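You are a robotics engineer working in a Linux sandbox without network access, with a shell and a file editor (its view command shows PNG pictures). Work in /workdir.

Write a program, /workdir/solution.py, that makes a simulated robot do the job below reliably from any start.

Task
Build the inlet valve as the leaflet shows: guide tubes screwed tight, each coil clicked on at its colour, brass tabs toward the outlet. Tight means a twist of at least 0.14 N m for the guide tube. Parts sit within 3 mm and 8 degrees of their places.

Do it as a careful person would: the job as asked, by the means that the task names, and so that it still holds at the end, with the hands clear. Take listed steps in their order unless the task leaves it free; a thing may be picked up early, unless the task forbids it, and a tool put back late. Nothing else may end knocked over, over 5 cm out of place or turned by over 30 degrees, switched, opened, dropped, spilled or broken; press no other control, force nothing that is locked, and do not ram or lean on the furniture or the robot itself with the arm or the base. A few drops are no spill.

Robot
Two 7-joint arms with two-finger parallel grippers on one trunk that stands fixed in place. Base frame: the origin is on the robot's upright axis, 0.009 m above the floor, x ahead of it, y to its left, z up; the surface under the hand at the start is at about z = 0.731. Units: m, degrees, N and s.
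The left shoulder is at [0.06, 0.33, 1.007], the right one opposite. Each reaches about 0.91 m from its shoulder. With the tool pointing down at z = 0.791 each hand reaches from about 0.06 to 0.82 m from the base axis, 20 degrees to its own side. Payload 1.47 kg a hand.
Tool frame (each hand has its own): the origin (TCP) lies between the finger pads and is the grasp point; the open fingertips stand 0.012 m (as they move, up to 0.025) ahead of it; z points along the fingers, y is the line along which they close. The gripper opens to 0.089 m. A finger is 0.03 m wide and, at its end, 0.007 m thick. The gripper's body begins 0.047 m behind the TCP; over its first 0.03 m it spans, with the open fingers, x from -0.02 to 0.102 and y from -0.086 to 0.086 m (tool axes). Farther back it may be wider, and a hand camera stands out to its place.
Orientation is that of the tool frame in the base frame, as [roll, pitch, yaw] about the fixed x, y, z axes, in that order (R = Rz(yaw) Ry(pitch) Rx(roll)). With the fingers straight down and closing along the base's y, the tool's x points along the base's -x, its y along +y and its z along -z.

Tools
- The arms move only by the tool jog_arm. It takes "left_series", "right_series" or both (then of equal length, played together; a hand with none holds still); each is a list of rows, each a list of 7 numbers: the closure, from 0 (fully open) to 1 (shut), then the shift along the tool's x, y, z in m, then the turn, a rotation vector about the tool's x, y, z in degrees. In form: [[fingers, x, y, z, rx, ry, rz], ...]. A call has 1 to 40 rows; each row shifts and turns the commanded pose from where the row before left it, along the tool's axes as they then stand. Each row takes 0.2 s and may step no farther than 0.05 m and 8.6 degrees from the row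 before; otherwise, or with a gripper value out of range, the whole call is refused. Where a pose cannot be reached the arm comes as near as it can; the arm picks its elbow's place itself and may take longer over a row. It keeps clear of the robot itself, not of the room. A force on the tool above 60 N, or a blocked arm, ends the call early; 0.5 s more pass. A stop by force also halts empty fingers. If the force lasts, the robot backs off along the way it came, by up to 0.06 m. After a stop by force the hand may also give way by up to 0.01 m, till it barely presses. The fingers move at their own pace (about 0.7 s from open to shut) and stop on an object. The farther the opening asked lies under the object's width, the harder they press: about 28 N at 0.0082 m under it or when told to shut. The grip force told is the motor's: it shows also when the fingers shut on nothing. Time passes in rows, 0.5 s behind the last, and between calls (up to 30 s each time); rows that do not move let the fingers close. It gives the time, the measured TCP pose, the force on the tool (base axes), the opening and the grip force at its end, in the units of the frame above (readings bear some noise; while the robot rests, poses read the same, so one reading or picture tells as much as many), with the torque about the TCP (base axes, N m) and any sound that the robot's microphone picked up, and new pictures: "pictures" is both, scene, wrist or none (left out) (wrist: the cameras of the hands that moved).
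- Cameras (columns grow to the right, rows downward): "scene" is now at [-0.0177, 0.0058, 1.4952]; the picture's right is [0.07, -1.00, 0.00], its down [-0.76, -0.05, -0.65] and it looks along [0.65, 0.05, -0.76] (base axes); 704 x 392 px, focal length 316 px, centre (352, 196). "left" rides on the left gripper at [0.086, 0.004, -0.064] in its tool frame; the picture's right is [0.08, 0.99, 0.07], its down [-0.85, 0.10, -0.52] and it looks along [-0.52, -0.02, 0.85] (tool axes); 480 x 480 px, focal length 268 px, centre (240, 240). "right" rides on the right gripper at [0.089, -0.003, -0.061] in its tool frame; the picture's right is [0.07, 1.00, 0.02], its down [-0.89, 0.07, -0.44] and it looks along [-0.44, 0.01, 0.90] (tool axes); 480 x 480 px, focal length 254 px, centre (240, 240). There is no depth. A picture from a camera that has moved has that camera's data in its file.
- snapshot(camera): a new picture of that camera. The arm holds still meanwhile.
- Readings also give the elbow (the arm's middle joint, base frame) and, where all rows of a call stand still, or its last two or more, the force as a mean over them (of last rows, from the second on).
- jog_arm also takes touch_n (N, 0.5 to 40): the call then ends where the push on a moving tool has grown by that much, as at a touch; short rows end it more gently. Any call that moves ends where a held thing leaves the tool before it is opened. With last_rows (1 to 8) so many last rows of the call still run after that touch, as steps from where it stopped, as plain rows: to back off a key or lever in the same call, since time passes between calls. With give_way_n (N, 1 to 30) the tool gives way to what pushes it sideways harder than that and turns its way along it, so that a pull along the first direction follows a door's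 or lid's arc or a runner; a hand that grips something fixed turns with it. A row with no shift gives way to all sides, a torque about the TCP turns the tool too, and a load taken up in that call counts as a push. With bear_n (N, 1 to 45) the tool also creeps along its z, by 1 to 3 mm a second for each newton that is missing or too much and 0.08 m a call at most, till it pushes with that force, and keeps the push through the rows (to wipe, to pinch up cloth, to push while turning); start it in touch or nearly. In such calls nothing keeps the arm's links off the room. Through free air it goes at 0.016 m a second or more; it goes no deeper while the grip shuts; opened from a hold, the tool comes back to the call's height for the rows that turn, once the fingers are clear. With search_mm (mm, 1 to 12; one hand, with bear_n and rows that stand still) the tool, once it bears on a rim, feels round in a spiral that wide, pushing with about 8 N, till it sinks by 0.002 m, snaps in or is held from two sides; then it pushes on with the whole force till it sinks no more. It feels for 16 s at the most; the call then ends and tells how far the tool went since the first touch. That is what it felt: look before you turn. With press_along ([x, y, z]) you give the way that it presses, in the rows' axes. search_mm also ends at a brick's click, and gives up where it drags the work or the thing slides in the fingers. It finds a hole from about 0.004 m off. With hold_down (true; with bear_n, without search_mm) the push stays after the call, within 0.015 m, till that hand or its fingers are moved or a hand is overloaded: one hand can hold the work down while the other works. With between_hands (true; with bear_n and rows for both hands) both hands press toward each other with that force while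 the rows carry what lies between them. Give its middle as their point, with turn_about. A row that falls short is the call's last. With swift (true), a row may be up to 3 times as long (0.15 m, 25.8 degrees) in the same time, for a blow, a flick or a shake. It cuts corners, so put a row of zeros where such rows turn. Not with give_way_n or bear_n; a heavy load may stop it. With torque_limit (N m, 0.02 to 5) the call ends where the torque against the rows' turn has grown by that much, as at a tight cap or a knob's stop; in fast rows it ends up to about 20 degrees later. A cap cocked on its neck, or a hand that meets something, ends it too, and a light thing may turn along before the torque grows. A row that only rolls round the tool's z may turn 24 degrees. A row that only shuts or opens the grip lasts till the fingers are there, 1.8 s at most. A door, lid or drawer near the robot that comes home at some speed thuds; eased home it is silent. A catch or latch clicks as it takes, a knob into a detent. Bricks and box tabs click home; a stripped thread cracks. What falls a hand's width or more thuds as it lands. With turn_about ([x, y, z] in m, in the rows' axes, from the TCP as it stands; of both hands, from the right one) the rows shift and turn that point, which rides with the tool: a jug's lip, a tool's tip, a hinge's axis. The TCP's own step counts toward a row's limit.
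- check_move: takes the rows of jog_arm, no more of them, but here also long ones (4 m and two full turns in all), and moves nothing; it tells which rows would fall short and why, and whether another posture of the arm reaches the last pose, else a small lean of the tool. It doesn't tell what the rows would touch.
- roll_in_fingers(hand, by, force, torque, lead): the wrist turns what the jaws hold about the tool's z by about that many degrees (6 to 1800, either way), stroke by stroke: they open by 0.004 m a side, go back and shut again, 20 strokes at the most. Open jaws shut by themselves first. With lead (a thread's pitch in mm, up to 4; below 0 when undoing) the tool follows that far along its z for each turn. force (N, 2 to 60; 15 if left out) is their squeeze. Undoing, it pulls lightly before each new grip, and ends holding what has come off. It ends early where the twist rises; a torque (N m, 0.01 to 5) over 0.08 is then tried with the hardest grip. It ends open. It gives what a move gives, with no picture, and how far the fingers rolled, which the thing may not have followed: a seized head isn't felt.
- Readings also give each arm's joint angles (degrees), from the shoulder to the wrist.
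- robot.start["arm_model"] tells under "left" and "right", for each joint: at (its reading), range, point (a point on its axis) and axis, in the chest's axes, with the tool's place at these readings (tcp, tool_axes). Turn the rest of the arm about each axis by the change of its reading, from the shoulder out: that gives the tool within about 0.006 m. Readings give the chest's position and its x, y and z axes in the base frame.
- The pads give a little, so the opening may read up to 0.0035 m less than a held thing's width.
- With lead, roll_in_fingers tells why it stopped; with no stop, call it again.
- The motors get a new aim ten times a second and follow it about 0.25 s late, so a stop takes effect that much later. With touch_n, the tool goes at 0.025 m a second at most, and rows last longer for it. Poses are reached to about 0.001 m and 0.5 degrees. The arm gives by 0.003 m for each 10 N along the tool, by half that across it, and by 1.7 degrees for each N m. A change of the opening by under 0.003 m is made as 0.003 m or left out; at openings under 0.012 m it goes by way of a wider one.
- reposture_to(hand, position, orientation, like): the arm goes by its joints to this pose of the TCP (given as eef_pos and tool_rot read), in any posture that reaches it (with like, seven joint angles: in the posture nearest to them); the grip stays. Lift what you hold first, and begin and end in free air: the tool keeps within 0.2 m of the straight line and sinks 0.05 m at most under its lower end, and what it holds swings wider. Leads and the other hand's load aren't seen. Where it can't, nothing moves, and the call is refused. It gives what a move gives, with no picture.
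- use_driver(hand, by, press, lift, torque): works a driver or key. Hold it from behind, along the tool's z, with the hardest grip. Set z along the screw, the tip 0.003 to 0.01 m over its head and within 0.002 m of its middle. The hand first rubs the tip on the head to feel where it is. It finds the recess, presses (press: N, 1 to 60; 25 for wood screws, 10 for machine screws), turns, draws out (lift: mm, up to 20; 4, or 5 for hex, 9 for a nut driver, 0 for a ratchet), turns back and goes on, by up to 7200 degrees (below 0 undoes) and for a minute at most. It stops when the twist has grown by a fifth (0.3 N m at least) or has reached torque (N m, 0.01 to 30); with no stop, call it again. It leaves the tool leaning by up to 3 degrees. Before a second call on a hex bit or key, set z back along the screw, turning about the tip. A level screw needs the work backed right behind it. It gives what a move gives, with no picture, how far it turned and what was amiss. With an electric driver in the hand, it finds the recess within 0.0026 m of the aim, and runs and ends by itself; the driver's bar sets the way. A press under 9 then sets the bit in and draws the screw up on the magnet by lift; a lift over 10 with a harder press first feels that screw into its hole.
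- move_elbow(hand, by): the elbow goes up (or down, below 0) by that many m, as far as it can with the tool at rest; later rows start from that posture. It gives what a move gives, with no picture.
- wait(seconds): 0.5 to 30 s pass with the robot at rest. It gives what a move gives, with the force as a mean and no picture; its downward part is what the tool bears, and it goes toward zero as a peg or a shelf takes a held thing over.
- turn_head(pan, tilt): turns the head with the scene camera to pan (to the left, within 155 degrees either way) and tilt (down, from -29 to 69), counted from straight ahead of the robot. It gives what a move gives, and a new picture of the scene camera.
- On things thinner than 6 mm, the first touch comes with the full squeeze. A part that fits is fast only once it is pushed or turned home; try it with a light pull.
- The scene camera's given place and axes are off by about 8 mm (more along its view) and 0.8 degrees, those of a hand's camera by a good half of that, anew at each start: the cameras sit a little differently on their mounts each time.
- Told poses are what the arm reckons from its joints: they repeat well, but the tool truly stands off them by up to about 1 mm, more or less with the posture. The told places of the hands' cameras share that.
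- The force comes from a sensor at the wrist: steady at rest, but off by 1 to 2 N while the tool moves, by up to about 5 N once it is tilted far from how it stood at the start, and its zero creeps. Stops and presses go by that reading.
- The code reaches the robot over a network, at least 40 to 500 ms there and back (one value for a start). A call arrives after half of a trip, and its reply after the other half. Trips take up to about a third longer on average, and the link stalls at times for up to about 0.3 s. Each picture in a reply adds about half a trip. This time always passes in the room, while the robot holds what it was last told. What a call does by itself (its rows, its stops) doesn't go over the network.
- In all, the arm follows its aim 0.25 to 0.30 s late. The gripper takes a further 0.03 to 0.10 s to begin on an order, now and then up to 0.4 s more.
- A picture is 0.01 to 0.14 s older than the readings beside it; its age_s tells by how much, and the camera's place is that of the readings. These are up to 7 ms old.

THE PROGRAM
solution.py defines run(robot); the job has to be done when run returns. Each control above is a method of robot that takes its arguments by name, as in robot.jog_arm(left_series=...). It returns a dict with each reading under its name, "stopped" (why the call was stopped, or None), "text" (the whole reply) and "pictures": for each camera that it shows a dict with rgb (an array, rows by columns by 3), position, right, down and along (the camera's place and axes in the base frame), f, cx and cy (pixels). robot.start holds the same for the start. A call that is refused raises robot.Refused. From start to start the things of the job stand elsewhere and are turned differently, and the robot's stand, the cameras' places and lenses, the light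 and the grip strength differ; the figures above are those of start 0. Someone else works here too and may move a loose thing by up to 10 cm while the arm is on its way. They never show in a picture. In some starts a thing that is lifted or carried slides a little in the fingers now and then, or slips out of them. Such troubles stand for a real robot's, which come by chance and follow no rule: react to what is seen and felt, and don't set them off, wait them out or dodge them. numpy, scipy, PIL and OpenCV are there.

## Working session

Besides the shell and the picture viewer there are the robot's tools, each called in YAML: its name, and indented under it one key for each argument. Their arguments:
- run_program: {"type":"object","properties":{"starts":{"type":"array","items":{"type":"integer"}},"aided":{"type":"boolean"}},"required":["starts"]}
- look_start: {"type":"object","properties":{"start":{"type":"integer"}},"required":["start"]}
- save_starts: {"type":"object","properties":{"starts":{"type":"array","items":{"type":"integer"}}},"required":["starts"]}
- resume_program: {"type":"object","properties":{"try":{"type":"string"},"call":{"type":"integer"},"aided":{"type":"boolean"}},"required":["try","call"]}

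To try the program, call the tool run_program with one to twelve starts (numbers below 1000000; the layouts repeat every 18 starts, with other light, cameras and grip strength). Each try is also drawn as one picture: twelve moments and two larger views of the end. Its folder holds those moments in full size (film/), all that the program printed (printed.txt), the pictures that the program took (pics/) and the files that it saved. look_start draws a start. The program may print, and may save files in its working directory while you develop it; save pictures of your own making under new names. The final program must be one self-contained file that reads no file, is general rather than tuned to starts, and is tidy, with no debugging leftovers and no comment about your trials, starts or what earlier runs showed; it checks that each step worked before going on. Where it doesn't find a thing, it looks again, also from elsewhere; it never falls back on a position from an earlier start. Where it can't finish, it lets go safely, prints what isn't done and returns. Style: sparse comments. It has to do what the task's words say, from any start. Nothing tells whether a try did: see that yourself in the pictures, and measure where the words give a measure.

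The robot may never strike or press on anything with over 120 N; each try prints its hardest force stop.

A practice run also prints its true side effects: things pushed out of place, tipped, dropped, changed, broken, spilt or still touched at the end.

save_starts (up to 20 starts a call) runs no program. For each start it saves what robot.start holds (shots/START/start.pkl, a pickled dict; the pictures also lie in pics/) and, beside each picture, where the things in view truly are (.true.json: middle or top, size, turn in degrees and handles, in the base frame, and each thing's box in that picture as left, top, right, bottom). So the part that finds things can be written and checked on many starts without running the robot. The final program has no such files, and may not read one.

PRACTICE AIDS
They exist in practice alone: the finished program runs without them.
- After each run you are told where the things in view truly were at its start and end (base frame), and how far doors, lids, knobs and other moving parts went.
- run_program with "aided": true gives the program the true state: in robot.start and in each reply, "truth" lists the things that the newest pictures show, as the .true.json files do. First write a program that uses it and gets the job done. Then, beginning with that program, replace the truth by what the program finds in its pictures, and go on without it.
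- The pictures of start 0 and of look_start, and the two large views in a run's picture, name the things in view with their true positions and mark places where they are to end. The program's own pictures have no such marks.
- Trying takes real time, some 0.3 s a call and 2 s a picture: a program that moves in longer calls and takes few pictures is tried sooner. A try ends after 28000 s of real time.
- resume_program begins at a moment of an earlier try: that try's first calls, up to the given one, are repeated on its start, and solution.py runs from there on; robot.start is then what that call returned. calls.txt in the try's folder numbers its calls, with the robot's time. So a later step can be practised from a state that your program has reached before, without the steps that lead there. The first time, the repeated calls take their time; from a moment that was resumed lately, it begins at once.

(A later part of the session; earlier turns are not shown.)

View /workdir/pics/a.png

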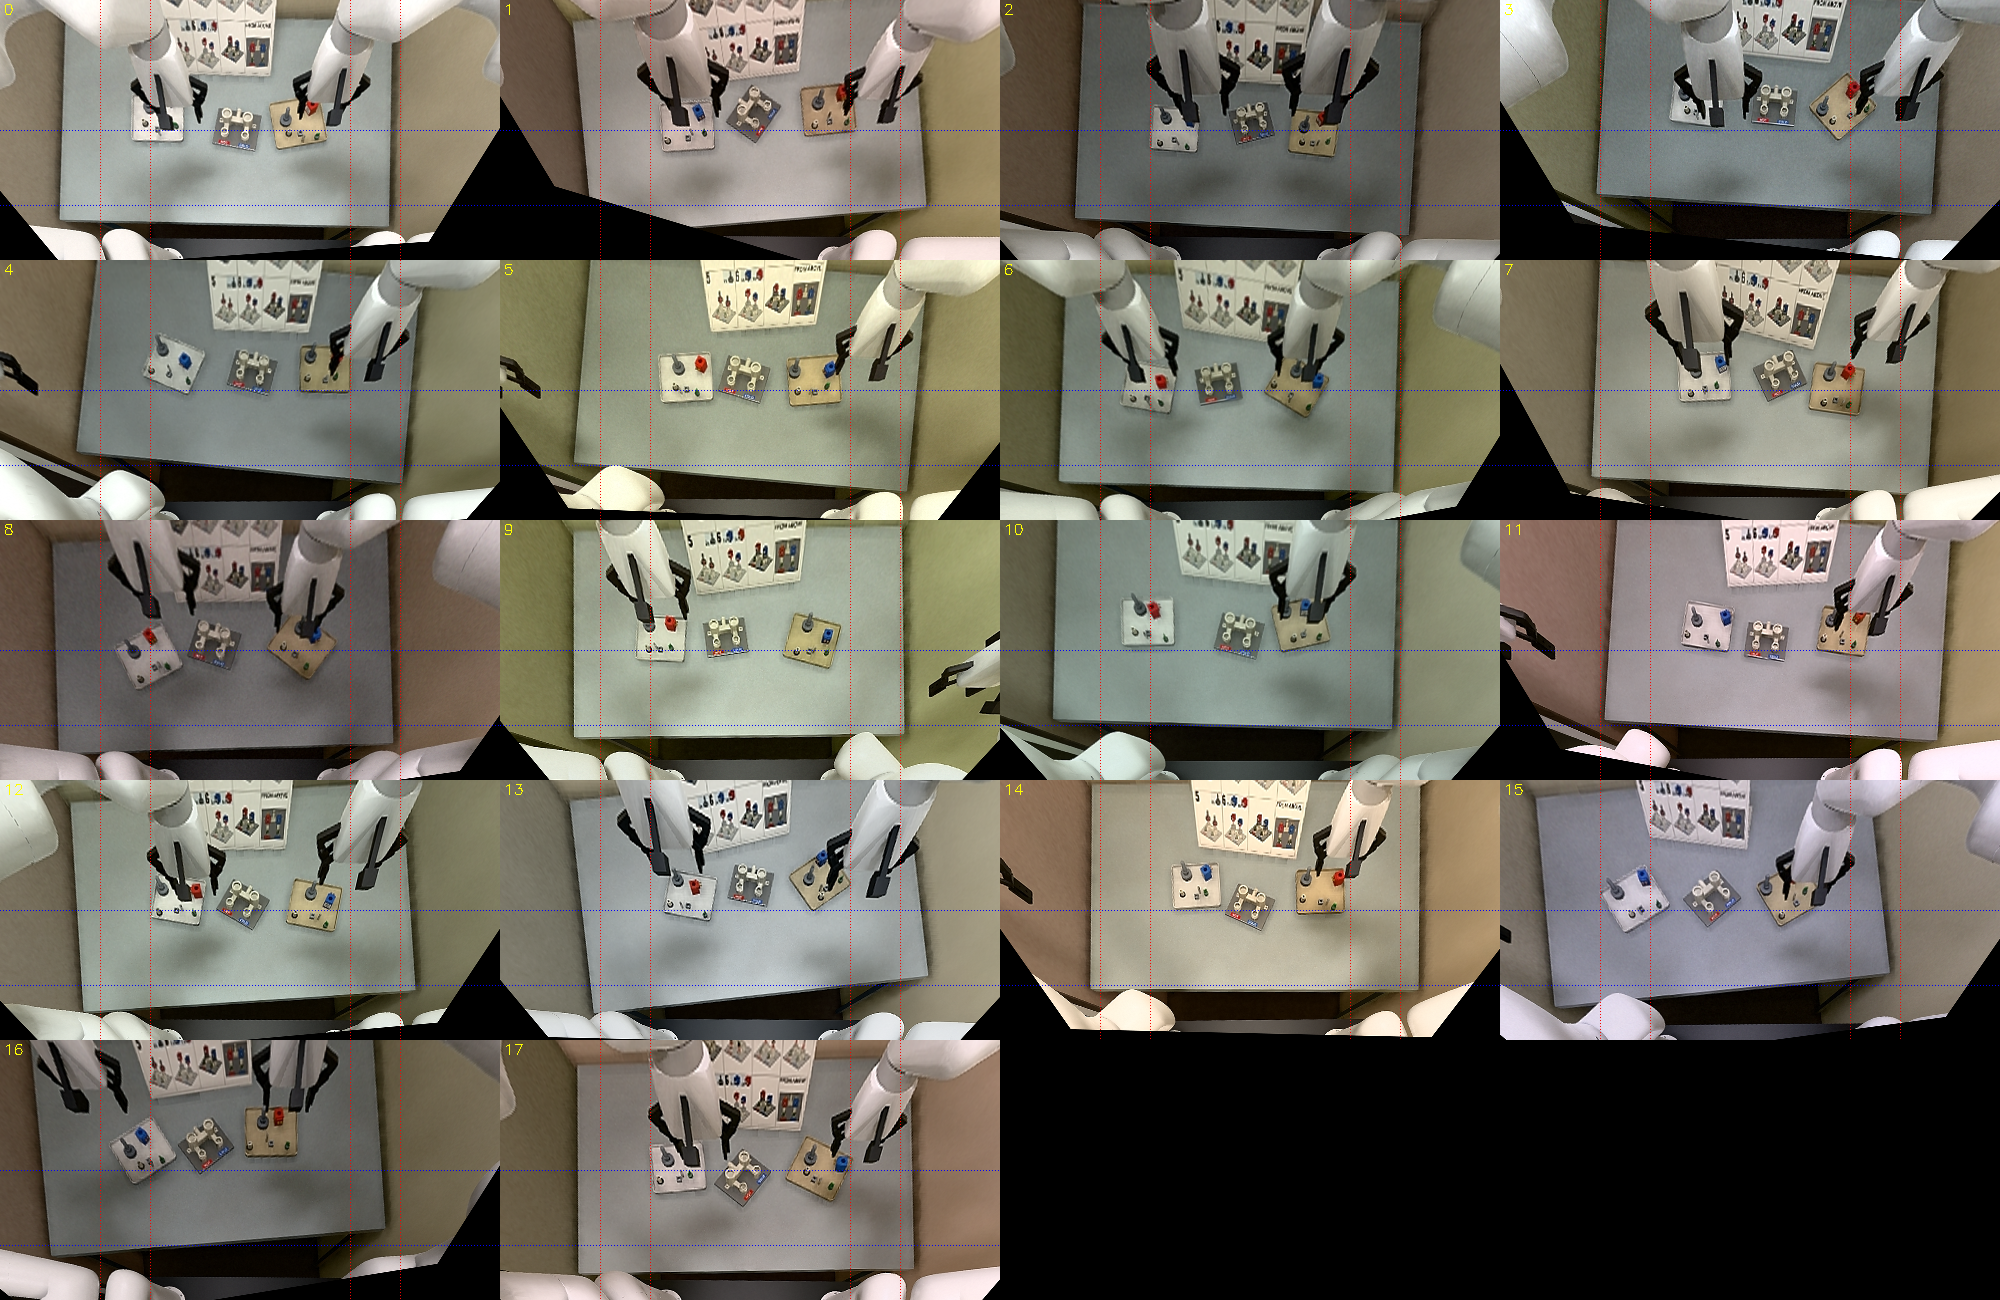

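```bash
cd /workdir && wc -l src/*.py *.py && cat src/a_core.py src/b_parts.py
```

```text
   189 src/a_core.py
   112 src/b_parts.py
   171 src/c_see.py
   143 src/d_arm.py
   129 src/e_bench.py
   120 src/f_plan.py
   386 src/g_job.py
    45 dev.py
    24 dist.py
    18 e1.py
     9 ed.py
     2 quiet.py
  1337 solution.py
    14 summ.py
    17 t1.py
    33 t2.py
    13 tr.py
    39 util.py
    87 wrap.py
  2888 total
"""Builds the inlet valve: filter screens, diaphragms, plungers, guide tubes, coils."""
from dataclasses import dataclass, field, replace
from functools import lru_cache
from itertools import product

import cv2
import numpy as np
from numpy.linalg import norm
from scipy.spatial.transform import Rotation

UP = np.array([0.0, 0.0, 1.0])
MM = 0.001
SIDES = (-1, 1)


class Setback(Exception):
    """A step failed; it can be tried again after a fresh look."""


class Stuck(Exception):
    """The job cannot go on."""


def turn(vector):
    return Rotation.from_rotvec(np.array(vector, float), degrees=True).as_matrix()


def turn_vector(matrix):
    return Rotation.from_matrix(matrix).as_rotvec(degrees=True)


def wrap(angle, period=360):
    return (angle + period / 2) % period - period / 2


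def heading(vector):
    return float(np.degrees(np.arctan2(vector[1], vector[0])))


def level(point, z):
    return np.array([point[0], point[1], z])


def apart(a, b):
    return norm((a - b)[..., :2], axis=-1)


def disc(centre, radius, step):
    steps = np.arange(-round(radius / step), round(radius / step) + 1) * step
    points = np.stack(np.meshgrid(steps, steps, 0), -1).reshape(-1, 3)
    return centre + points[norm(points, axis=1) <= radius + step / 2]


# ---- Shapes, in mm: edges are rows of a point and a tangent, solids hide them ----

def circle(z, r, x=0.0, y=0.0):
    a = np.linspace(0, 2 * np.pi, int(np.clip(5 * r, 28, 72)), endpoint=False)
    c, s = np.cos(a), np.sin(a)
    return np.stack([x + r * c, y + r * s, z + 0 * a, -s, c, 0 * a], 1)


def line(a, b, gap=1.5):
    a, way = np.array(a, float), np.subtract(b, a)
    count = max(int(norm(way) / gap), 2)
    along = np.arange(1, count)[:, None] / count
    return np.hstack([a + along * way, 0 * along + way / norm(way)])


def frame(x0, x1, y0, y1, z, gap=1.5):
    corners = [(x0, y0, z), (x1, y0, z), (x1, y1, z), (x0, y1, z)]
    return np.vstack([line(corners[i - 1], corners[i], gap) for i in range(4)])


def cage(x0, x1, y0, y1, z0, z1):
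    posts = [line((x, y, z0), (x, y, z1)) for x in (x0, x1) for y in (y0, y1)]
    return np.vstack([frame(x0, x1, y0, y1, z0), frame(x0, x1, y0, y1, z1), *posts])


def slab(start, way, low, high):
    way = np.where(np.abs(way) < 1e-9, 1e-9, way)
    a, b = (low - start) / way, (high - start) / way
    return np.minimum(a, b), np.maximum(a, b)


def chord(start, way, r):
    a = (way ** 2).sum(1) + 1e-12
    b = (start * way).sum(1)
    half = np.sqrt(np.maximum(b * b - a * ((start ** 2).sum(1) - r * r), 0))
    return (-b - half) / a, (-b + half) / a


@dataclass(eq=False)
class Shape:
    name: str
    edges: list = ()
    rounds: list = ()  # x, y, z0, z1, radius, bore
    blocks: list = ()  # x0, x1, y0, y1, z0, z1
    flanks: list = ()  # z0, z1, radius of a cylinder's outline
    spots: list = ()  # points that show its colour
    period: int = 0  # the turn after which it looks the same; 0 if round

    def __post_init__(self):
        self.edges = np.vstack([np.zeros((0, 6)), *self.edges])
        self.blocks = np.array(self.blocks, float)
        self.hulls = [np.vstack([circle(z, r, x, y)[::2, :3] for z in (z0, z1)]) for x, y, z0, z1, r, _ in self.rounds]
        self.hulls += [np.array(list(product(*block.reshape(3, 2)))) for block in self.blocks]
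        self.corners = np.vstack([self.edges[:, :3], *self.hulls])
        self.height = self.corners[:, 2].max()
        self.radius = norm(self.corners[:, :2], axis=1).max()

    def edges_from(self, eye):
        edges = [self.edges]
        for z0, z1, r in self.flanks:
            if norm(eye[:2]) > 1.5 * r:
                spread = np.arccos(r / norm(eye[:2]))
                for a in np.arctan2(eye[1], eye[0]) + np.array([-spread, spread]):
                    x, y = r * np.cos(a), r * np.sin(a)
                    edges.append(line((x, y, z0), (x, y, z1)))
        return np.vstack(edges)

    def hides(self, points, eye, skin=0.25):
        way = eye - points
        hidden = np.zeros(len(points), bool)
        for x, y, z0, z1, r, bore in self.rounds:
            near, far = slab(points[:, 2], way[:, 2], z0 + skin, z1 - skin)
            enter, leave = chord(points[:, :2] - (x, y), way[:, :2], r - skin)
            near, far = np.maximum(np.maximum(near, enter), 0), np.minimum(np.minimum(far, leave), 1)
            enter, leave = chord(points[:, :2] - (x, y), way[:, :2], bore and bore + skin)
            hidden |= (near < far) & ((near < enter) | (far > leave))
        for block in self.blocks:
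            near, far = slab(points, way, block[::2] + skin, block[1::2] - skin)
            hidden |= np.maximum(near.max(1), 0) < np.minimum(far.min(1), 1)
        return hidden

    def distance(self, points):
        gaps = []
        for x, y, z0, z1, r, _ in self.rounds:
            gaps.append(np.stack([norm(points[:, :2] - (x, y), axis=1) - r,
                                  np.maximum(z0 - points[:, 2], points[:, 2] - z1)], 1))
        gaps += [np.maximum(block[::2] - points, points - block[1::2]) for block in self.blocks]
        return np.min([norm(np.maximum(g, 0), axis=1) + np.minimum(g.max(1), 0) for g in gaps], 0)


@dataclass(eq=False)
class Thing:
    shape: Shape
    pos: np.ndarray
    axes: np.ndarray = field(default_factory=lambda: np.eye(3))
    size: float = 1.0
    colour: str = ''

    @property
    def name(self):
        return f'{self.colour} {self.shape.name}'.strip()

    @property
    def middle(self):
        return self.world(UP * self.shape.height / 2)

    @property
    def top(self):
        return self.world(self.shape.corners)[:, 2].max()

    @property
    def tilt(self):
        return np.degrees(np.arccos(np.clip(self.axes[2, 2], -1, 1)))

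    def world(self, points):
        return self.pos + np.asarray(points, float) @ self.axes.T * (self.size * MM)

    def local(self, points):
        return (points - self.pos) @ self.axes / (self.size * MM)

    def hides(self, points, eye):
        return self.shape.hides(self.local(points), self.local(eye))

    def distance(self, points):
        return self.shape.distance(self.local(np.atleast_2d(points))) * self.size * MM

    def spun(self, angle):
        return replace(self, axes=self.axes @ turn(UP * angle))

    def moved(self, change, axes=np.eye(3)):
        """change: shift in mm and turn in degrees along the given axes, then growth in percent."""
        return replace(self, pos=self.pos + axes @ change[:3] * MM, axes=turn(axes @ change[3:6]) @ self.axes,
                       size=self.size * (1 + change[6] / 100))

    def become(self, other):
        self.pos, self.axes, self.size = other.pos, other.axes, other.size


# ---- The valve and its parts; their common scale is measured at each start ----

@dataclass(eq=False)
class Part(Shape):
    colours: tuple = ('', '')
    width: float = 0  # between the jaws
    squeeze: float = 0  # how far the jaws are driven under that width
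    hold: float = 0  # height of the fingertips over its foot
    spins: tuple = (0,)  # headings of the tool on it
    seat: tuple = ()  # y and z of its foot on the valve
    entry: float = 0  # height over the seat where it first meets the valve
    rest: float = 0  # height over the seat where it stops before it is screwed or clicked
    stopover: float = 8  # the cost of setting it down on the way


TRACK, BOSS, INLET, PLATE, TRAY_FLOOR = 39, 22, -36, 10.4, 3.8


def valve_shape():
    edges, rounds = [], []
    blocks = [(-85, 85, -70, 70, 0, PLATE), (-40, 40, 11, 33, 0, 28), (-9, 9, 30, 70, 0, 27)]
    for x in (-TRACK, TRACK):
        for y, floor, top, outer, inner in ((BOSS, 40, 47, 18.55, 13.2), (INLET, 25, 35.1, 13.55, 9.9)):
            edges += [circle(top, outer, x, y), circle(top, inner, x, y)]
            rounds += [(x, y, 0, floor, outer, 0), (x, y, 0, top, outer, inner)]
        edges.append(frame(x - 21.75, x + 21.75, -66.7, -53.2, PLATE, 2))
        blocks.append((x - 9, x + 9, INLET, BOSS, 0, 24))
    return Shape('valve body', edges, rounds, blocks, period=360)


def tray_shape():
    holder = (-8.9, 8.9, -53.9, -36.1, TRAY_FLOOR, 13.7)
    edges, blocks = [cage(*holder), frame(-5, 5, -50, -40, 13.7)], [holder]
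    for s, (x, y) in product(SIDES, ((99.9, 89.9), (97.3, 87.3))):
        edges += [line((-88, s * y, 13.5), (88, s * y, 13.5), 4), line((s * x, -78, 13.5), (s * x, 78, 13.5), 4)]
    for s in SIDES:
        blocks += [(-100, 100, *sorted((s * 86, s * 90)), 0, 13.5), (*sorted((s * 96, s * 100)), -90, 90, 0, 13.5)]
    return Shape('tray', edges, blocks=blocks, period=360)


VALVE, TRAY = valve_shape(), tray_shape()
LEAFLET = Shape('leaflet', [frame(-200, 200, 0, 283, 0, 8)], blocks=[(-200, 200, 0, 283, -60, 0)], period=360)

FILTER = Part(
    'filter screen', [circle(10, 9.5), circle(1.5, 9.3), cage(-6.7, 6.7, -1.75, 1.75, 10, 23.8)],
    [(0, 0, 0, 2, 8.2, 0), (0, 0, 1.5, 10, 9.5, 0)], [(-6.7, 6.7, -1.75, 1.75, 9, 23.8)], [(2, 10, 9.5)],
    [(x, 0, z) for x in (-3, 0, 3) for z in (16, 20)], 180, ('green', 'green'),
    width=4, squeeze=4, hold=12.5, seat=(INLET, 25), entry=10)
DIAPHRAGM = Part(
    'diaphragm', [circle(0.5, 12.6), circle(2.5, 12.6), circle(2.5, 7.65), circle(19.1, 7.65), circle(19.1, 4.75)],
    [(0, 0, 0, 2.5, 12.6, 0), (0, 0, 0, 7, 7.65, 0), (0, 0, 0, 19.1, 7.65, 4.75)], [], [(2.5, 19, 7.65)],
    circle(2, 10.3)[::4, :3], 0, ('black', 'black'),
    width=15, squeeze=8, hold=9.5, seat=(BOSS, 40), entry=7)
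PLUNGER = Part(
    'plunger', [circle(28, 3.33)], [(0, 0, 0, 26.5, 4.4, 0)], [], [(1.5, 26.5, 4.4)],
    width=9, squeeze=4, hold=15, seat=(BOSS, 48.8), entry=10.3, stopover=25)
TUBE = Part(
    'guide tube', [circle(0.4, 22.8), circle(12, 22.8), circle(12, 11.4), circle(21.8, 11.4), circle(55.9, 6)],
    [(0, 0, 0, 12, 22.8, 0), (0, 0, 0, 21.8, 11.4, 0), (0, 0, 0, 54, 7.5, 0)], [],
    [(0, 12, 22.8), (12, 22, 11.4), (22, 54, 7.5)],
    [*circle(8, 16)[::12, :3], (0, 0, 30), (0, 0, 40), (0, 0, 50)], 0, ('grey', 'grey'),
    width=22.8, squeeze=6, hold=14.5, seat=(BOSS, 41), entry=34, rest=5.3)
COIL = Part(
    'coil', [cage(-15.8, 15.8, -15.8, 15.8, 0.4, 29.9), circle(29.9, 7.95), cage(-10.8, 10.8, 15.8, 21.9, 16, 27.5),
             frame(2.2, 8.8, 21.9, 31.1, 22.2), frame(-8.8, -2.2, 21.9, 31.1, 22.2)],
    [], [(-15.8, 15.8, -15.8, 15.8, 0, 29.9), (-10.8, 10.8, 0, 21.9, 16, 27.5),
         (2.2, 8.8, 21, 31.1, 21.5, 22.4), (-8.8, -2.2, 21, 31.1, 21.5, 22.4)], [],
    list(product((-12, 12), (-12, 12), (6, 26))), 360, ('red', 'blue'),
    width=32, squeeze=10, hold=12, spins=(90, 270), seat=(BOSS, 63), entry=34, rest=1.3)
STEPS = (FILTER, DIAPHRAGM, PLUNGER, TUBE, COIL)


# ---- The hand ----

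FULL_OPENING = 0.089
FINGER_STEPS = ((0, 17, 7), (17, 38, 11), (38, 50, 20), (50, 60, 30), (60, 72, 40))
HAND_BODY = ((-20, 20, -50, 50, -77, -47), (20, 104, -30, 30, -100, -46),
             (-45, 45, -55, 55, -160, -77), (-60, 60, -60, 60, -300, -160))


def fingertip(opening):
    """How far the fingertips stand ahead of the TCP."""
    return np.sqrt(0.055 ** 2 - (opening / 2 - 0.009) ** 2) - 0.030


def fingers(opening):
    gap, tip = opening / 2 / MM, fingertip(opening) / MM
    return Shape('fingers', blocks=[(-16, 16, *sorted((s * gap, s * (gap + thick))), tip - high, tip - low)
                                    for s in SIDES for low, high, thick in FINGER_STEPS])


def finger_outline(opening):
    gap, tip, edges = opening / 2 / MM, fingertip(opening) / MM - 1.9, []
    for s in SIDES:
        pad, back = (-14.3, s * gap, tip + 0.9), (15.8, s * (gap + 6.8), tip)
        edges += [line(pad, np.add(pad, (28.6, 0, 0))), line(pad, np.add(pad, (0, 0, -30))),
                  line(back, np.add(back, (0, -s * 5, 0)), 0.7), line(back, np.add(back, (0, 0, -13)), 1)]
    return Shape('fingers', edges)


@lru_cache(None)
def hand_points(*openings):
    """Points on the hand at these openings, in m in the tool's frame."""
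    points = []
    for block in np.vstack([HAND_BODY, *(fingers(opening).blocks for opening in openings)]):
        gap = 3.5 if block[4] > -5 else 9 if block[5] > -60 else 30
        ticks = [np.linspace(low, high, int((high - low) / gap) + 2) for low, high in block.reshape(3, 2)]
        grid = np.array(list(product(*ticks)))
        points.append(grid[(grid[:, 2] == block[5]) | np.isin(grid[:, 0], block[:2])])
    return np.vstack(points) * MM
```

```bash
cd /workdir && cat src/c_see.py src/d_arm.py
```

```text
# ---- Pictures ----

ON_FLOOR = (5, 5, 0, 0, 0, 10, 0)


def sample(image, pixels, method=cv2.INTER_LINEAR):
    if not pixels.size:
        return np.zeros(pixels.shape[:2] + image.shape[2:], image.dtype)
    return cv2.remap(image, np.clip(pixels - 0.5, -9, 9999).astype(np.float32), None, method)


class View:
    def __init__(self, picture, error=np.zeros(6), hand=None):
        self.rgb = picture['rgb'].astype(np.float32)
        self.told = (np.array(picture['position']), np.array([picture[k] for k in ('right', 'down', 'along')]).T)
        self.focal, self.centre = picture['f'], np.array([picture['cx'], picture['cy']])
        self.correct(error)
        self.hand = hand
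        self.free = self.clear_of([hand] if hand else [])
        smooth = cv2.GaussianBlur(self.rgb, (0, 0), 0.6)
        self.dx, self.dy = (cv2.Sobel(smooth, -1, *order) / 8 for order in ((1, 0), (0, 1)))
        xx, yy, xy = (self.dx ** 2).sum(2), (self.dy ** 2).sum(2), (self.dx * self.dy).sum(2)
        self.grain = max(float(np.sqrt(np.percentile(xx + yy, 40))), 0.5)
        self.slopes = np.dstack([xx - yy, 2 * xy]) * (self.free / (xx + yy + (3 * self.grain) ** 2))[..., None]

    def correct(self, error):
        """error: how the camera sits off its told place, in mm and degrees along its own axes."""
        eye, axes = self.told
        self.eye, self.axes = eye + axes @ error[:3] * MM, axes @ turn(error[3:6])

    def project(self, points):
        local = (points - self.eye) @ self.axes
        return self.centre + self.focal * local[..., :2] / np.maximum(local[..., 2:], 1e-3)

    def clear_of(self, things):
        mask = np.ones(self.rgb.shape[:2], np.uint8)
        for thing in things:
            for corners in map(thing.world, thing.shape.hulls):
                if ((corners - self.eye) @ self.axes[:, 2] > 0.01).all():
                    cv2.fillConvexPoly(mask, cv2.convexHull(self.project(corners).astype(np.int32)), 0)
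        return cv2.erode(mask, np.ones((3, 3))).astype(np.float32)

    def tint(self, colour):
        rgb = cv2.GaussianBlur(self.rgb, (0, 0), 0.8) + 8
        light = np.percentile(rgb[::4, ::4], 65, axis=(0, 1))
        r, g, b = np.moveaxis(rgb / np.sqrt(light * light.mean()), 2, 0)
        return {'red': r > 1.5 * np.maximum(g, b), 'blue': (b > 1.35 * r) & (b > 1.1 * g),
                'green': (g > 1.15 * r) & (g > 1.1 * b), 'black': r + g + b < 1.35,
                'grey': (r + g + b < 2.7) & (r < 1.5 * b) & (b < 1.5 * r), '': r > 0}[colour].astype(np.float32)

    def shows(self, points, others=()):
        pixels = self.project(points)
        seen = (np.abs(pixels - self.centre) < self.centre - 4).all(1) & (sample(self.free, pixels[None])[0] > 0.9)
        for other in others:
            seen &= ~other.hides(points, self.eye)
        return seen

    def outline(self, thing, others=(), most=1000):
        """The thing's unhidden edge points in its own frame, with their normals in the picture."""
        eye = thing.local(self.eye)
        edges = thing.shape.edges_from(eye)
        edges = edges[np.argsort(np.arange(len(edges)) * 0.618 % 1)[:most]]
        edges = edges[~thing.shape.hides(edges[:, :3], eye)]
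        if others is not None:
            edges = edges[self.shows(thing.world(edges[:, :3]), others)]
        points = edges[:, :3]
        way = self.project(thing.world(points + 0.1 * edges[:, 3:])) - self.project(thing.world(points))
        return points, way[:, ::-1] * (1, -1) / (norm(way, axis=1, keepdims=True) + 1e-12)

    def match(self, thing, others, reach):
        """For each outline point the likeliest edge along its normal, and how far to trust it."""
        points, normals = self.outline(thing, others)
        pixels, steps = self.project(thing.world(points)), np.arange(-reach - 1, reach + 1.01, 0.5)
        path = pixels[:, None] + normals[:, None] * steps[:, None]
        dx, dy = sample(self.dx, path, cv2.INTER_CUBIC), sample(self.dy, path, cv2.INTER_CUBIC)
        nx, ny = normals[:, :1, None], normals[:, 1:, None]
        across, along = norm(dx * nx + dy * ny, axis=2), norm(dx * ny - dy * nx, axis=2)
        before, middle, after = across[:, :-2], across[:, 1:-1], across[:, 2:]
        trust = middle ** 2 / (middle ** 2 + 9 * along[:, 1:-1] ** 2 + (3 * self.grain) ** 2)
        trust *= (middle >= before) & (middle > after)
        best = np.arange(len(path)), (trust * middle ** 0.3 * np.exp(-(steps[1:-1] / reach) ** 2)).argmax(1)
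        bend = np.minimum(before[best] + after[best] - 2 * middle[best], -1e-6)
        offset = steps[1:-1][best[1]] + np.clip(0.25 * (before[best] - after[best]) / bend, -0.5, 0.5)
        return points, normals, pixels + normals * offset[:, None], trust[best]

    def misfit(self, thing, match):
        points, normals, found, _ = match
        return ((self.project(thing.world(points)) - found) * normals).sum(1)


def solve(scene, x, spread, matches, slack):
    """One robust Gauss-Newton step; scene(x) yields a view, a thing and what may hide it."""
    def misfit(values):
        return np.concatenate([view.misfit(thing, match) for (view, thing, _), match in zip(scene(values), matches)])

    free = np.flatnonzero(spread)
    prior, trust = np.array(spread, float)[free] ** -2, np.concatenate([match[3] for match in matches])
    start, step = misfit(x), np.zeros(len(x))
    slope = np.stack([(misfit(x + 0.02 * unit) - start) / 0.02 for unit in np.eye(len(x))[free]], 1)
    for _ in range(8):
        weight = 3 * trust / (1 + ((start + slope @ step[free]) / slack) ** 2) ** 2
        step[free] = -np.linalg.solve(slope.T * weight @ slope + np.diag(prior),
                                      slope.T @ (weight * start) + prior * x[free])
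    return x + step


def adjust(scene, x, spread, reaches):
    for reach in reaches:
        matches = [view.match(thing, others, reach) for view, thing, others in scene(x)]
        x = solve(scene, x, spread, matches, reach / 2)
    return x


def fit(thing, views, others=(), spread=ON_FLOOR, reaches=(3, 2, 1.5), axes=np.eye(3)):
    def scene(x):
        return [(view, thing.moved(x, axes), others) for view in views]

    return thing.moved(adjust(scene, np.zeros(7), spread, reaches), axes)


def support(thing, views, others=()):
    """How well the pictures bear the thing out, from 0 to 1."""
    hits, tints = [np.zeros(10)], [np.ones(1)]
    for view in views:
        match = view.match(thing, others, 1.5)
        hits.append(match[3] * np.exp(-view.misfit(thing, match) ** 2 / 1.5))
        if thing.colour:
            spots = thing.world(thing.shape.spots)
            tints += list(sample(view.tint(thing.colour), view.project(spots[None, view.shows(spots, others)])))
    return np.concatenate(hits).mean() * min(1, 0.3 + 1.2 * np.concatenate(tints).mean())


def guesses(stances, views, places, others):
    """The best place in each tile for each stance, by how the picture's edges run along the outline."""
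    model = stances[0]
    masks = [view.clear_of(others) * view.free for view in views]
    slopes = [view.slopes * mask[..., None] for view, mask in zip(views, masks)]
    tints = [view.tint(model.colour) * mask for view, mask in zip(views, masks)]
    cells = np.floor((places - places.min(0))[:, :2] / np.clip(2 * model.shape.radius * MM, 0.045, 0.14)) @ (1, 999)
    for cell in np.unique(cells):
        tile = places[cells == cell]
        for stance in stances:
            left = tile
            if model.colour:
                spots = left[:, None] + stance.world(model.shape.spots)
                left = left[np.mean([sample(t, v.project(spots)) for v, t in zip(views, tints)], (0, 2)) > 0.3]
                if not len(left):
                    continue
            outlines = [view.outline(replace(stance, pos=stance.pos + left.mean(0)), None, 120) for view in views]
            for count, keep in ((max(24 // len(views), 10), len(left) // 12 + 8), (120, 1)):
                score = 0
                for view, slope, (points, normals) in zip(views, slopes, outlines):
                    nx, ny = normals[:count].T
                    seen = sample(slope, view.project(left[:, None] + stance.world(points[:count])))
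                    score += (seen[..., 0] @ (nx * nx - ny * ny) + seen[..., 1] @ (2 * nx * ny)) / max(len(nx), 1)
                left = left[np.argsort(-score)[:keep]]
            yield score.max(), replace(stance, pos=stance.pos + left[0])


def find(stances, views, places, others=(), spread=ON_FLOOR):
    """The best fit and its support. A stance is the thing as it would stand on the origin."""
    ranked = sorted(guesses(stances, views, places, others), key=lambda guess: -guess[0])
    fits = [fit(thing, views, others, spread, (4, 3, 2, 1.5)) for _, thing in ranked[:5]]
    return max([(None, 0), *((thing, support(thing, views, others)) for thing in fits)], key=lambda pair: pair[1])


def headings(thing, step):
    return [replace(thing, pos=turn(UP * yaw) @ thing.pos, axes=turn(UP * yaw) @ thing.axes)
            for yaw in np.arange(0, thing.shape.period or 1, step)]


# ---- Arms ----

STRETCH_LIMIT, ROLL_LIMIT = 0.637, 150


@dataclass
class Pose:
    """A tool pose: the heading of the camera's side, not wrapped, and the lean off straight down."""
    pos: np.ndarray
    psi: float
    lean: np.ndarray = field(default_factory=lambda: np.zeros(3))

    @property
    def axes(self):
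        return turn(self.lean) @ turn(UP * self.psi) * (1, -1, -1)

    def shifted(self, shift):
        return Pose(self.pos + shift, self.psi, self.lean)

    def at_height(self, z):
        return Pose(level(self.pos, z), self.psi, self.lean)

    def swung(self, angle, pivot):
        swing = turn(UP * angle)
        return Pose(pivot + swing @ (self.pos - pivot), self.psi + angle, swing @ self.lean)

    def toward(self, other, share):
        return Pose(self.pos + (other.pos - self.pos) * share, self.psi + (other.psi - self.psi) * share,
                    self.lean + (other.lean - self.lean) * share)


class Arm:
    def __init__(self, robot, name):
        self.robot, self.name, self.side = robot, name, 1 if name == 'left' else -1
        start = robot.start
        self.shoulder = start['chest position'] + np.array(start['arm_model'][name]['point'][0]) @ start['chest axes']
        self.camera_error, self.offset = np.zeros(6), np.zeros(3)
        self.opening, self.heard = FULL_OPENING, ''
        self.read(start)
        self.aim = self.pose

    def read(self, reply):
        def reading(key):
            return np.array(reply[f'{self.name}_{key}'])

        self.reply, self.stopped = reply, reply.get('stopped') or ''
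        self.heard += str(reply.get('heard', ''))
        self.joints, self.width, self.grip = reading('joint angles'), reading('grip_width'), reading('grasp_force')
        self.force, self.torque = reading('contact_force'), reading('torque')
        axes = Rotation.from_euler('xyz', reading('tool_rot'), degrees=True).as_matrix()
        self.pose = self.pose_of(reading('eef_pos') + self.offset, axes, self.side * self.joints[6])

    def bearing(self, point):
        return heading(point - self.shoulder)

    def pose_of(self, pos, axes, roll=0):
        hinge, near = np.cross(axes[:, 2], UP), self.bearing(pos) + roll
        lean = hinge / max(norm(hinge), 1e-9) * np.degrees(np.arctan2(norm(hinge), -axes[2, 2]))
        return Pose(pos, near + wrap(heading(turn(-lean) @ axes[:, 0]) - near), lean)

    def roll(self, pose):
        return pose.psi - self.bearing(pose.pos)

    def stretch(self, pose):
        """From the shoulder to the wrist, which lies behind and beside the tool."""
        down = pose.axes[:, 2]
        way = pose.pos - 0.247 * down - self.shoulder
        return np.hypot(way @ down, norm(np.cross(way, down)) - 0.076)

    def reaches(self, pose):
        return abs(self.roll(pose)) <= ROLL_LIMIT and self.stretch(pose) <= STRETCH_LIMIT

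    def drawn_in(self, pose):
        while self.stretch(pose) > STRETCH_LIMIT:
            pose = pose.shifted(turn(UP * self.bearing(pose.pos)) @ (-0.002, 0, 0))
        return pose

    def jog(self, *targets, opening=None, rest=0, step=0.04, swing=8, **options):
        """Goes through the targets; False if it was stopped on the way."""
        if opening is not None:
            self.opening = float(np.clip(opening, 0, FULL_OPENING))
        path = [self.aim]
        for target in targets:
            last = path[-1]
            turned = abs(target.psi - last.psi) + norm(target.lean - last.lean)
            count = int(max(norm(target.pos - last.pos) / step, turned / swing)) + 1
            path += [last.toward(target, (i + 1) / count) for i in range(count)]
        path += path[-1:] * max(rest, not targets)
        pictures = options.pop('pictures', None)
        while len(path) > 1:
            rows = [[1 - self.opening / FULL_OPENING, *((b.pos - a.pos) @ a.axes).tolist(),
                     *turn_vector(a.axes.T @ b.axes).tolist()] for a, b in zip(path, path[1:41])]
            path = path[len(rows):]
            if pictures and len(path) == 1:
                options['pictures'] = pictures
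            self.read(self.robot.jog_arm(**{f'{self.name}_series': rows}, **options))
            self.aim = self.pose if self.stopped else path[0]
            if self.stopped:
                return False
        return True

    def go(self, *targets, within=0.0015, **options):
        """Moves through free air and settles at the last target."""
        goal = targets[-1]
        for _ in range(3):
            if not self.jog(*targets, rest=4, **options):
                raise Setback(self.stopped)
            off, askew = np.abs(self.pose.pos - goal.pos).max(), norm(turn_vector(goal.axes.T @ self.pose.axes))
            if off < within and askew < 0.7:
                return
            self.aim, targets = self.pose if askew >= 0.7 else replace(goal, pos=self.pose.pos), [goal]
        if off > 0.004 or askew > 2:
            raise Setback(f'the {self.name} arm falls short')

    def feel(self, z, force, step=0.001, **options):
        """Straight up or down to that height; True if it met something."""
        goal = self.aim.at_height(z)
        if self.jog(goal, step=step, touch_n=force, **options):
            return False
        if 'force' not in self.stopped:
            raise Setback(self.stopped)
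        self.aim = goal.at_height(self.pose.pos[2])
        return True

    def travel(self, goal, height, **options):
        over = [self.drawn_in(pose.at_height(max(height, pose.pos[2]))) for pose in (self.aim, goal)]
        self.go(*over, goal, **options)

    def unfold(self, goal):
        """To the goal by the joints, with the elbow up."""
        like = [-self.side * self.bearing(goal.pos), 10, 0, 110, 0, 60, self.side * self.roll(goal)]
        angles = Rotation.from_matrix(goal.axes).as_euler('xyz', degrees=True)
        self.read(self.robot.reposture_to(hand=self.name, position=goal.pos.tolist(),
                                          orientation=angles.tolist(), like=[float(a) for a in like]))
        self.aim = self.pose

    def view(self):
        """The hand camera's picture; the arm must be at rest."""
        pictures = self.reply.pop('pictures', None) or self.robot.snapshot(camera=self.name)['pictures']
        picture = dict(pictures[self.name], position=pictures[self.name]['position'] + self.offset)
        return View(picture, self.camera_error, Thing(fingers(self.width), self.pose.pos, self.pose.axes))
```

```bash
cd /workdir && cat src/e_bench.py src/f_plan.py
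```

```text
# ---- What stands where ----

SURE = 0.35


class Bench:
    def __init__(self, valve):
        self.valve, self.table = valve, valve.pos[2]
        self.hot_side = 0
        self.mounted, self.unfastened = [], []  # pairs of a part and a side
        self.loose, self.fixed = [], []

    def seat(self, part, side, valve=None):
        valve = valve or self.valve
        return replace(valve, shape=part, pos=valve.world((side * TRACK, *part.seat)),
                       colour=part.colours[side != self.hot_side])

    def open_sides(self, part):
        return [side for side in SIDES if (part, side) not in self.mounted]

    def assembly(self, valve=None):
        return [valve or self.valve, *(self.seat(part, side, valve) for part, side in self.mounted)]

    def things(self):
        return self.assembly() + self.loose + self.fixed

    def around(self, point, radius, but=None):
        return [thing for thing in self.things() if thing is not but
                and apart(thing.pos, point) < radius + thing.shape.radius * thing.size * MM]

    def headroom(self):
        return max(self.table + 0.06, *(thing.top for thing in self.assembly() + self.loose))

    def on_floor(self, points):
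        points = np.array(points)
        points[..., 2] = self.table
        for thing in [self.valve, *self.loose]:
            if thing.shape in (VALVE, TRAY):
                inside = (np.abs(thing.local(points)) < thing.shape.corners.max(0))[..., :2].all(-1)
                floor = thing.world(UP * (PLATE if thing.shape is VALVE else TRAY_FLOOR))[2]
                points[..., 2] = np.where(inside, floor, points[..., 2])
        return points

    def clearance(self, points, things):
        gaps = [points[:, 2].min() - self.table + 0.002]
        for thing in things:
            near = points[(points[:, 2] < thing.top + 0.02)
                          & (apart(points, thing.middle) < 0.05 + thing.shape.radius * MM)]
            gaps.append(thing.distance(near).min(initial=0.02))
        return min(gaps)

    def missing(self, held):
        known, missing = [thing.name for thing in self.things() + held], []
        for shape in (TRAY, COIL, TUBE, FILTER, DIAPHRAGM, PLUNGER):
            for colour in getattr(shape, 'colours', ('', '')):
                thing = Thing(shape, np.zeros(3), size=self.valve.size, colour=colour)
                if thing.name in known:
                    known.remove(thing.name)
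                else:
                    missing.append(thing)
        return missing

    def read_labels(self, views):
        warmth = 0
        for view, side in product(views, SIDES):
            spots = self.valve.world([(side * TRACK + x, y, PLATE) for x in range(-18, 19, 3) for y in (-64, -56)])
            pixels = view.project(spots[None, view.shows(spots, [self.valve])])
            warmth += side * sample(view.tint('red') - view.tint('blue'), pixels).sum()
        if abs(warmth) < 10:
            raise Setback('the HOT and COLD labels cannot be told apart')
        self.hot_side = int(np.sign(warmth))

    def track_valve(self, views, hiding=()):
        """Refits the valve with what is on it; False if it is not where it was."""
        def scene(x):
            whole = self.assembly(self.valve.moved(x))
            return [(view, thing, [*hiding, *(other for other in whole if other is not thing)])
                    for view in views for thing in whole if thing.shape in (VALVE, TUBE)]

        valve = self.valve.moved(adjust(scene, np.zeros(7), (5, 5, 0.3, 0, 0, 5, 0), (6, 4, 2, 1.5)))
        if support(valve, views, [*hiding, *self.assembly(valve)[1:]]) < SURE:
            return False
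        self.valve.become(valve)
        return True

    def refind_valve(self, views, hiding=()):
        stances = headings(replace(self.valve, pos=np.zeros(3)), 3)
        valve, score = find(stances, views, disc(self.valve.pos, 0.13, 0.0025), hiding)
        if score >= SURE * 0.7:
            self.valve.become(valve)
        return score >= SURE * 0.7 and self.track_valve(views, hiding)

    def confirm(self, thing, views, spread=ON_FLOOR):
        """Refits a loose thing, or forgets it if it is not there."""
        others = self.around(thing.pos, 0.1, thing)
        seen = fit(thing, views, others, spread)
        if support(seen, views, others) < 0.22:
            self.loose.remove(thing)
            return False
        thing.become(seen)
        return True

    def take_stock(self, views, centre, radius, held):
        def in_sight(thing):
            others = self.around(thing.pos, 0.1, thing)
            return sum(view.shows(thing.world(thing.shape.edges[:, :3]), others).mean() for view in views) > 1.3

        if apart(self.valve.pos, centre) < radius and not self.track_valve(views):
            self.refind_valve(views)
        for thing in list(filter(in_sight, self.loose)):
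            self.confirm(thing, views)
        absent = set()
        for model in self.missing(held):
            if model.name in absent:
                continue
            if model.shape is TRAY:
                stances, places = headings(model, 2), disc(level(centre, self.table), radius, 0.003)
            else:
                stances, places = headings(model, 10), self.on_floor(disc(centre, radius, 0.0013))
                for other in self.around(centre, radius):
                    if other.shape is not TRAY:
                        places = places[other.distance(places + UP * 0.006) > 0.004]
            thing, score = find(stances, views, places, self.around(centre, radius + 0.1), (5, 5, 0.5, 0, 0, 10, 0))
            if score >= SURE:
                self.loose.append(thing)
            else:
                absent.add(model.name)


# ---- Choosing the arm and the grip ----

JAW_ROOM = 0.011
TILTS = (0, 6, -6, 12, -12, 18, -18, 24, -24)


@dataclass(frozen=True)
class Grip:
    spin: float  # about the part's axis
    tilt: float  # about the line along which the jaws close
    hold: float  # the point on the part's axis that the fingers aim at, in mm
    bite: float  # how far the fingertips pass that point
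    width: float  # of the part there, in mm

    def opening(self, thing):
        return round(self.width * thing.size * MM, 4)

    def on(self, thing):
        axes = thing.axes @ (turn(UP * self.spin) * (1, -1, -1)) @ turn((0, self.tilt, 0))
        return thing.world(UP * self.hold) + axes[:, 2] * (self.bite - fingertip(self.opening(thing))), axes


@dataclass
class Way:
    """One way for an arm to hold a part where it stands or is to stand."""
    arm: Arm
    grip: Grip
    spin: float = 0  # a turn that leaves the part looking the same
    cost: float = 0

    def pose(self, thing):
        return self.arm.pose_of(*self.grip.on(thing.spun(self.spin)))


def top_grips(part):
    return [Grip(spin, tilt, part.hold + higher, -0.016 * abs(np.tan(np.radians(tilt))), part.width)
            for spin, tilt, higher in product(part.spins, TILTS, (0, 3)) if abs(tilt) + 4 * higher <= 24]


class Planner:
    def __init__(self, bench, arms):
        self.bench, self.arms = bench, arms

    def room(self, pose, opening, others):
        return self.bench.clearance(pose.pos + hand_points(opening, opening + JAW_ROOM) @ pose.axes.T, others)

    def ways(self, thing, grips, swing=0):
        """The cheapest way for each arm and grip."""
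        part, best = thing.shape, {}
        others = [other for other in self.bench.around(thing.pos, 0.13)
                  if other.shape not in STEPS or apart(other.pos, thing.pos) > MM]
        for arm, grip, spin in product(self.arms, grips, range(0, 360, part.period or 15)):
            way, opening = Way(arm, grip, spin), grip.opening(thing)
            pose = way.pose(thing)
            passed = [pose.shifted(UP * 0.04), *(pose.swung(angle, thing.pos) for angle in {-swing, 0, swing})]
            if not all(map(arm.reaches, passed)):
                continue
            way.cost = (0.4 * norm(pose.lean) + 1.5 * (grip.hold > part.hold) + (arm.roll(pose) / 90) ** 2
                        + 200 * max(max(map(arm.stretch, passed)) - 0.62, 0))
            if (arm, grip) in best and way.cost >= best[arm, grip].cost:
                continue
            way.cost += 2 * max(6 - self.room(pose.shifted(UP * 0.004), opening, others) / MM, 0)
            if way.cost <= best.get((arm, grip), way).cost and self.room(pose, opening, others) > 0.001:
                best[arm, grip] = way
        return best

    def best_way(self, thing, hold, width, swing=0):
        grips = dict.fromkeys(replace(grip, hold=hold, width=width) for grip in top_grips(thing.shape))
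        ways = self.ways(thing, grips, swing).values()
        if not ways:
            raise Setback(f'no way to get at the {thing.name}')
        return min(ways, key=lambda way: way.cost)

    @staticmethod
    def link(takes, gives):
        pairs = [(takes[key].cost + gives[key].cost, takes[key], gives[key]) for key in takes if key in gives]
        return min(pairs, key=lambda pair: pair[0], default=(np.inf, None, None))

    def free_spots(self):
        between = level(np.mean([arm.shoulder for arm in self.arms], 0) + (0.43, 0, 0), self.bench.table)
        spots = self.bench.on_floor(disc(between, 0.12, 0.02))
        room = np.min([thing.distance(spots + UP * 0.005) for thing in self.bench.things()], 0)
        order = np.argsort(apart(spots, between) - 3 * np.minimum(room, 0.07))
        return spots[order][room[order] > 0.04]

    def detour(self, thing, takes, gives):
        """The cost and first leg of a move by way of a free spot, to change hands or grip."""
        part, best = thing.shape, (np.inf,)
        for spot in self.free_spots()[:12:4]:
            for yaw in range(0, part.period or 1, 30):
                stop = replace(thing, pos=spot, axes=turn(UP * yaw))
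                there = self.ways(stop, dict.fromkeys(grip for _, grip in [*takes, *gives]))
                cost, take, give = self.link(takes, there)
                cost += part.stopover + self.link(there, gives)[0]
                if cost < best[0]:
                    best = cost, take, give, stop, None
            if best[0] < np.inf:
                break
        return best

    def next_move(self, part, takes, regrip=False):
        """The thing to move, the ways to take and give it, where it goes, and the seat's side or None."""
        seats = {side: self.bench.seat(part, side) for side in self.bench.open_sides(part)}
        gives = {side: self.ways(seats[side], top_grips(part)) for side in seats}
        links = {(thing, side): self.link(takes[thing], gives[side])
                 for thing, side in product(takes, seats) if thing.colour == seats[side].colour}

        def total(pair):
            rest = [link[0] for other, link in links.items() if other[0] is not pair[0] and other[1] != pair[1]]
            return 1.01 * min(links[pair][0], 30) + min([30, *rest])

        for thing, side in sorted(links, key=total):
            move = (np.inf,) if regrip else (*links[thing, side], seats[side], side)
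            if move[0] > part.stopover + 2:
                move = min(move, self.detour(thing, takes[thing], gives[side]), key=lambda option: option[0])
            if move[0] < np.inf:
                return thing, *move[1:]
        raise Setback(f'no way to bring a {part.name} to its seat')
```

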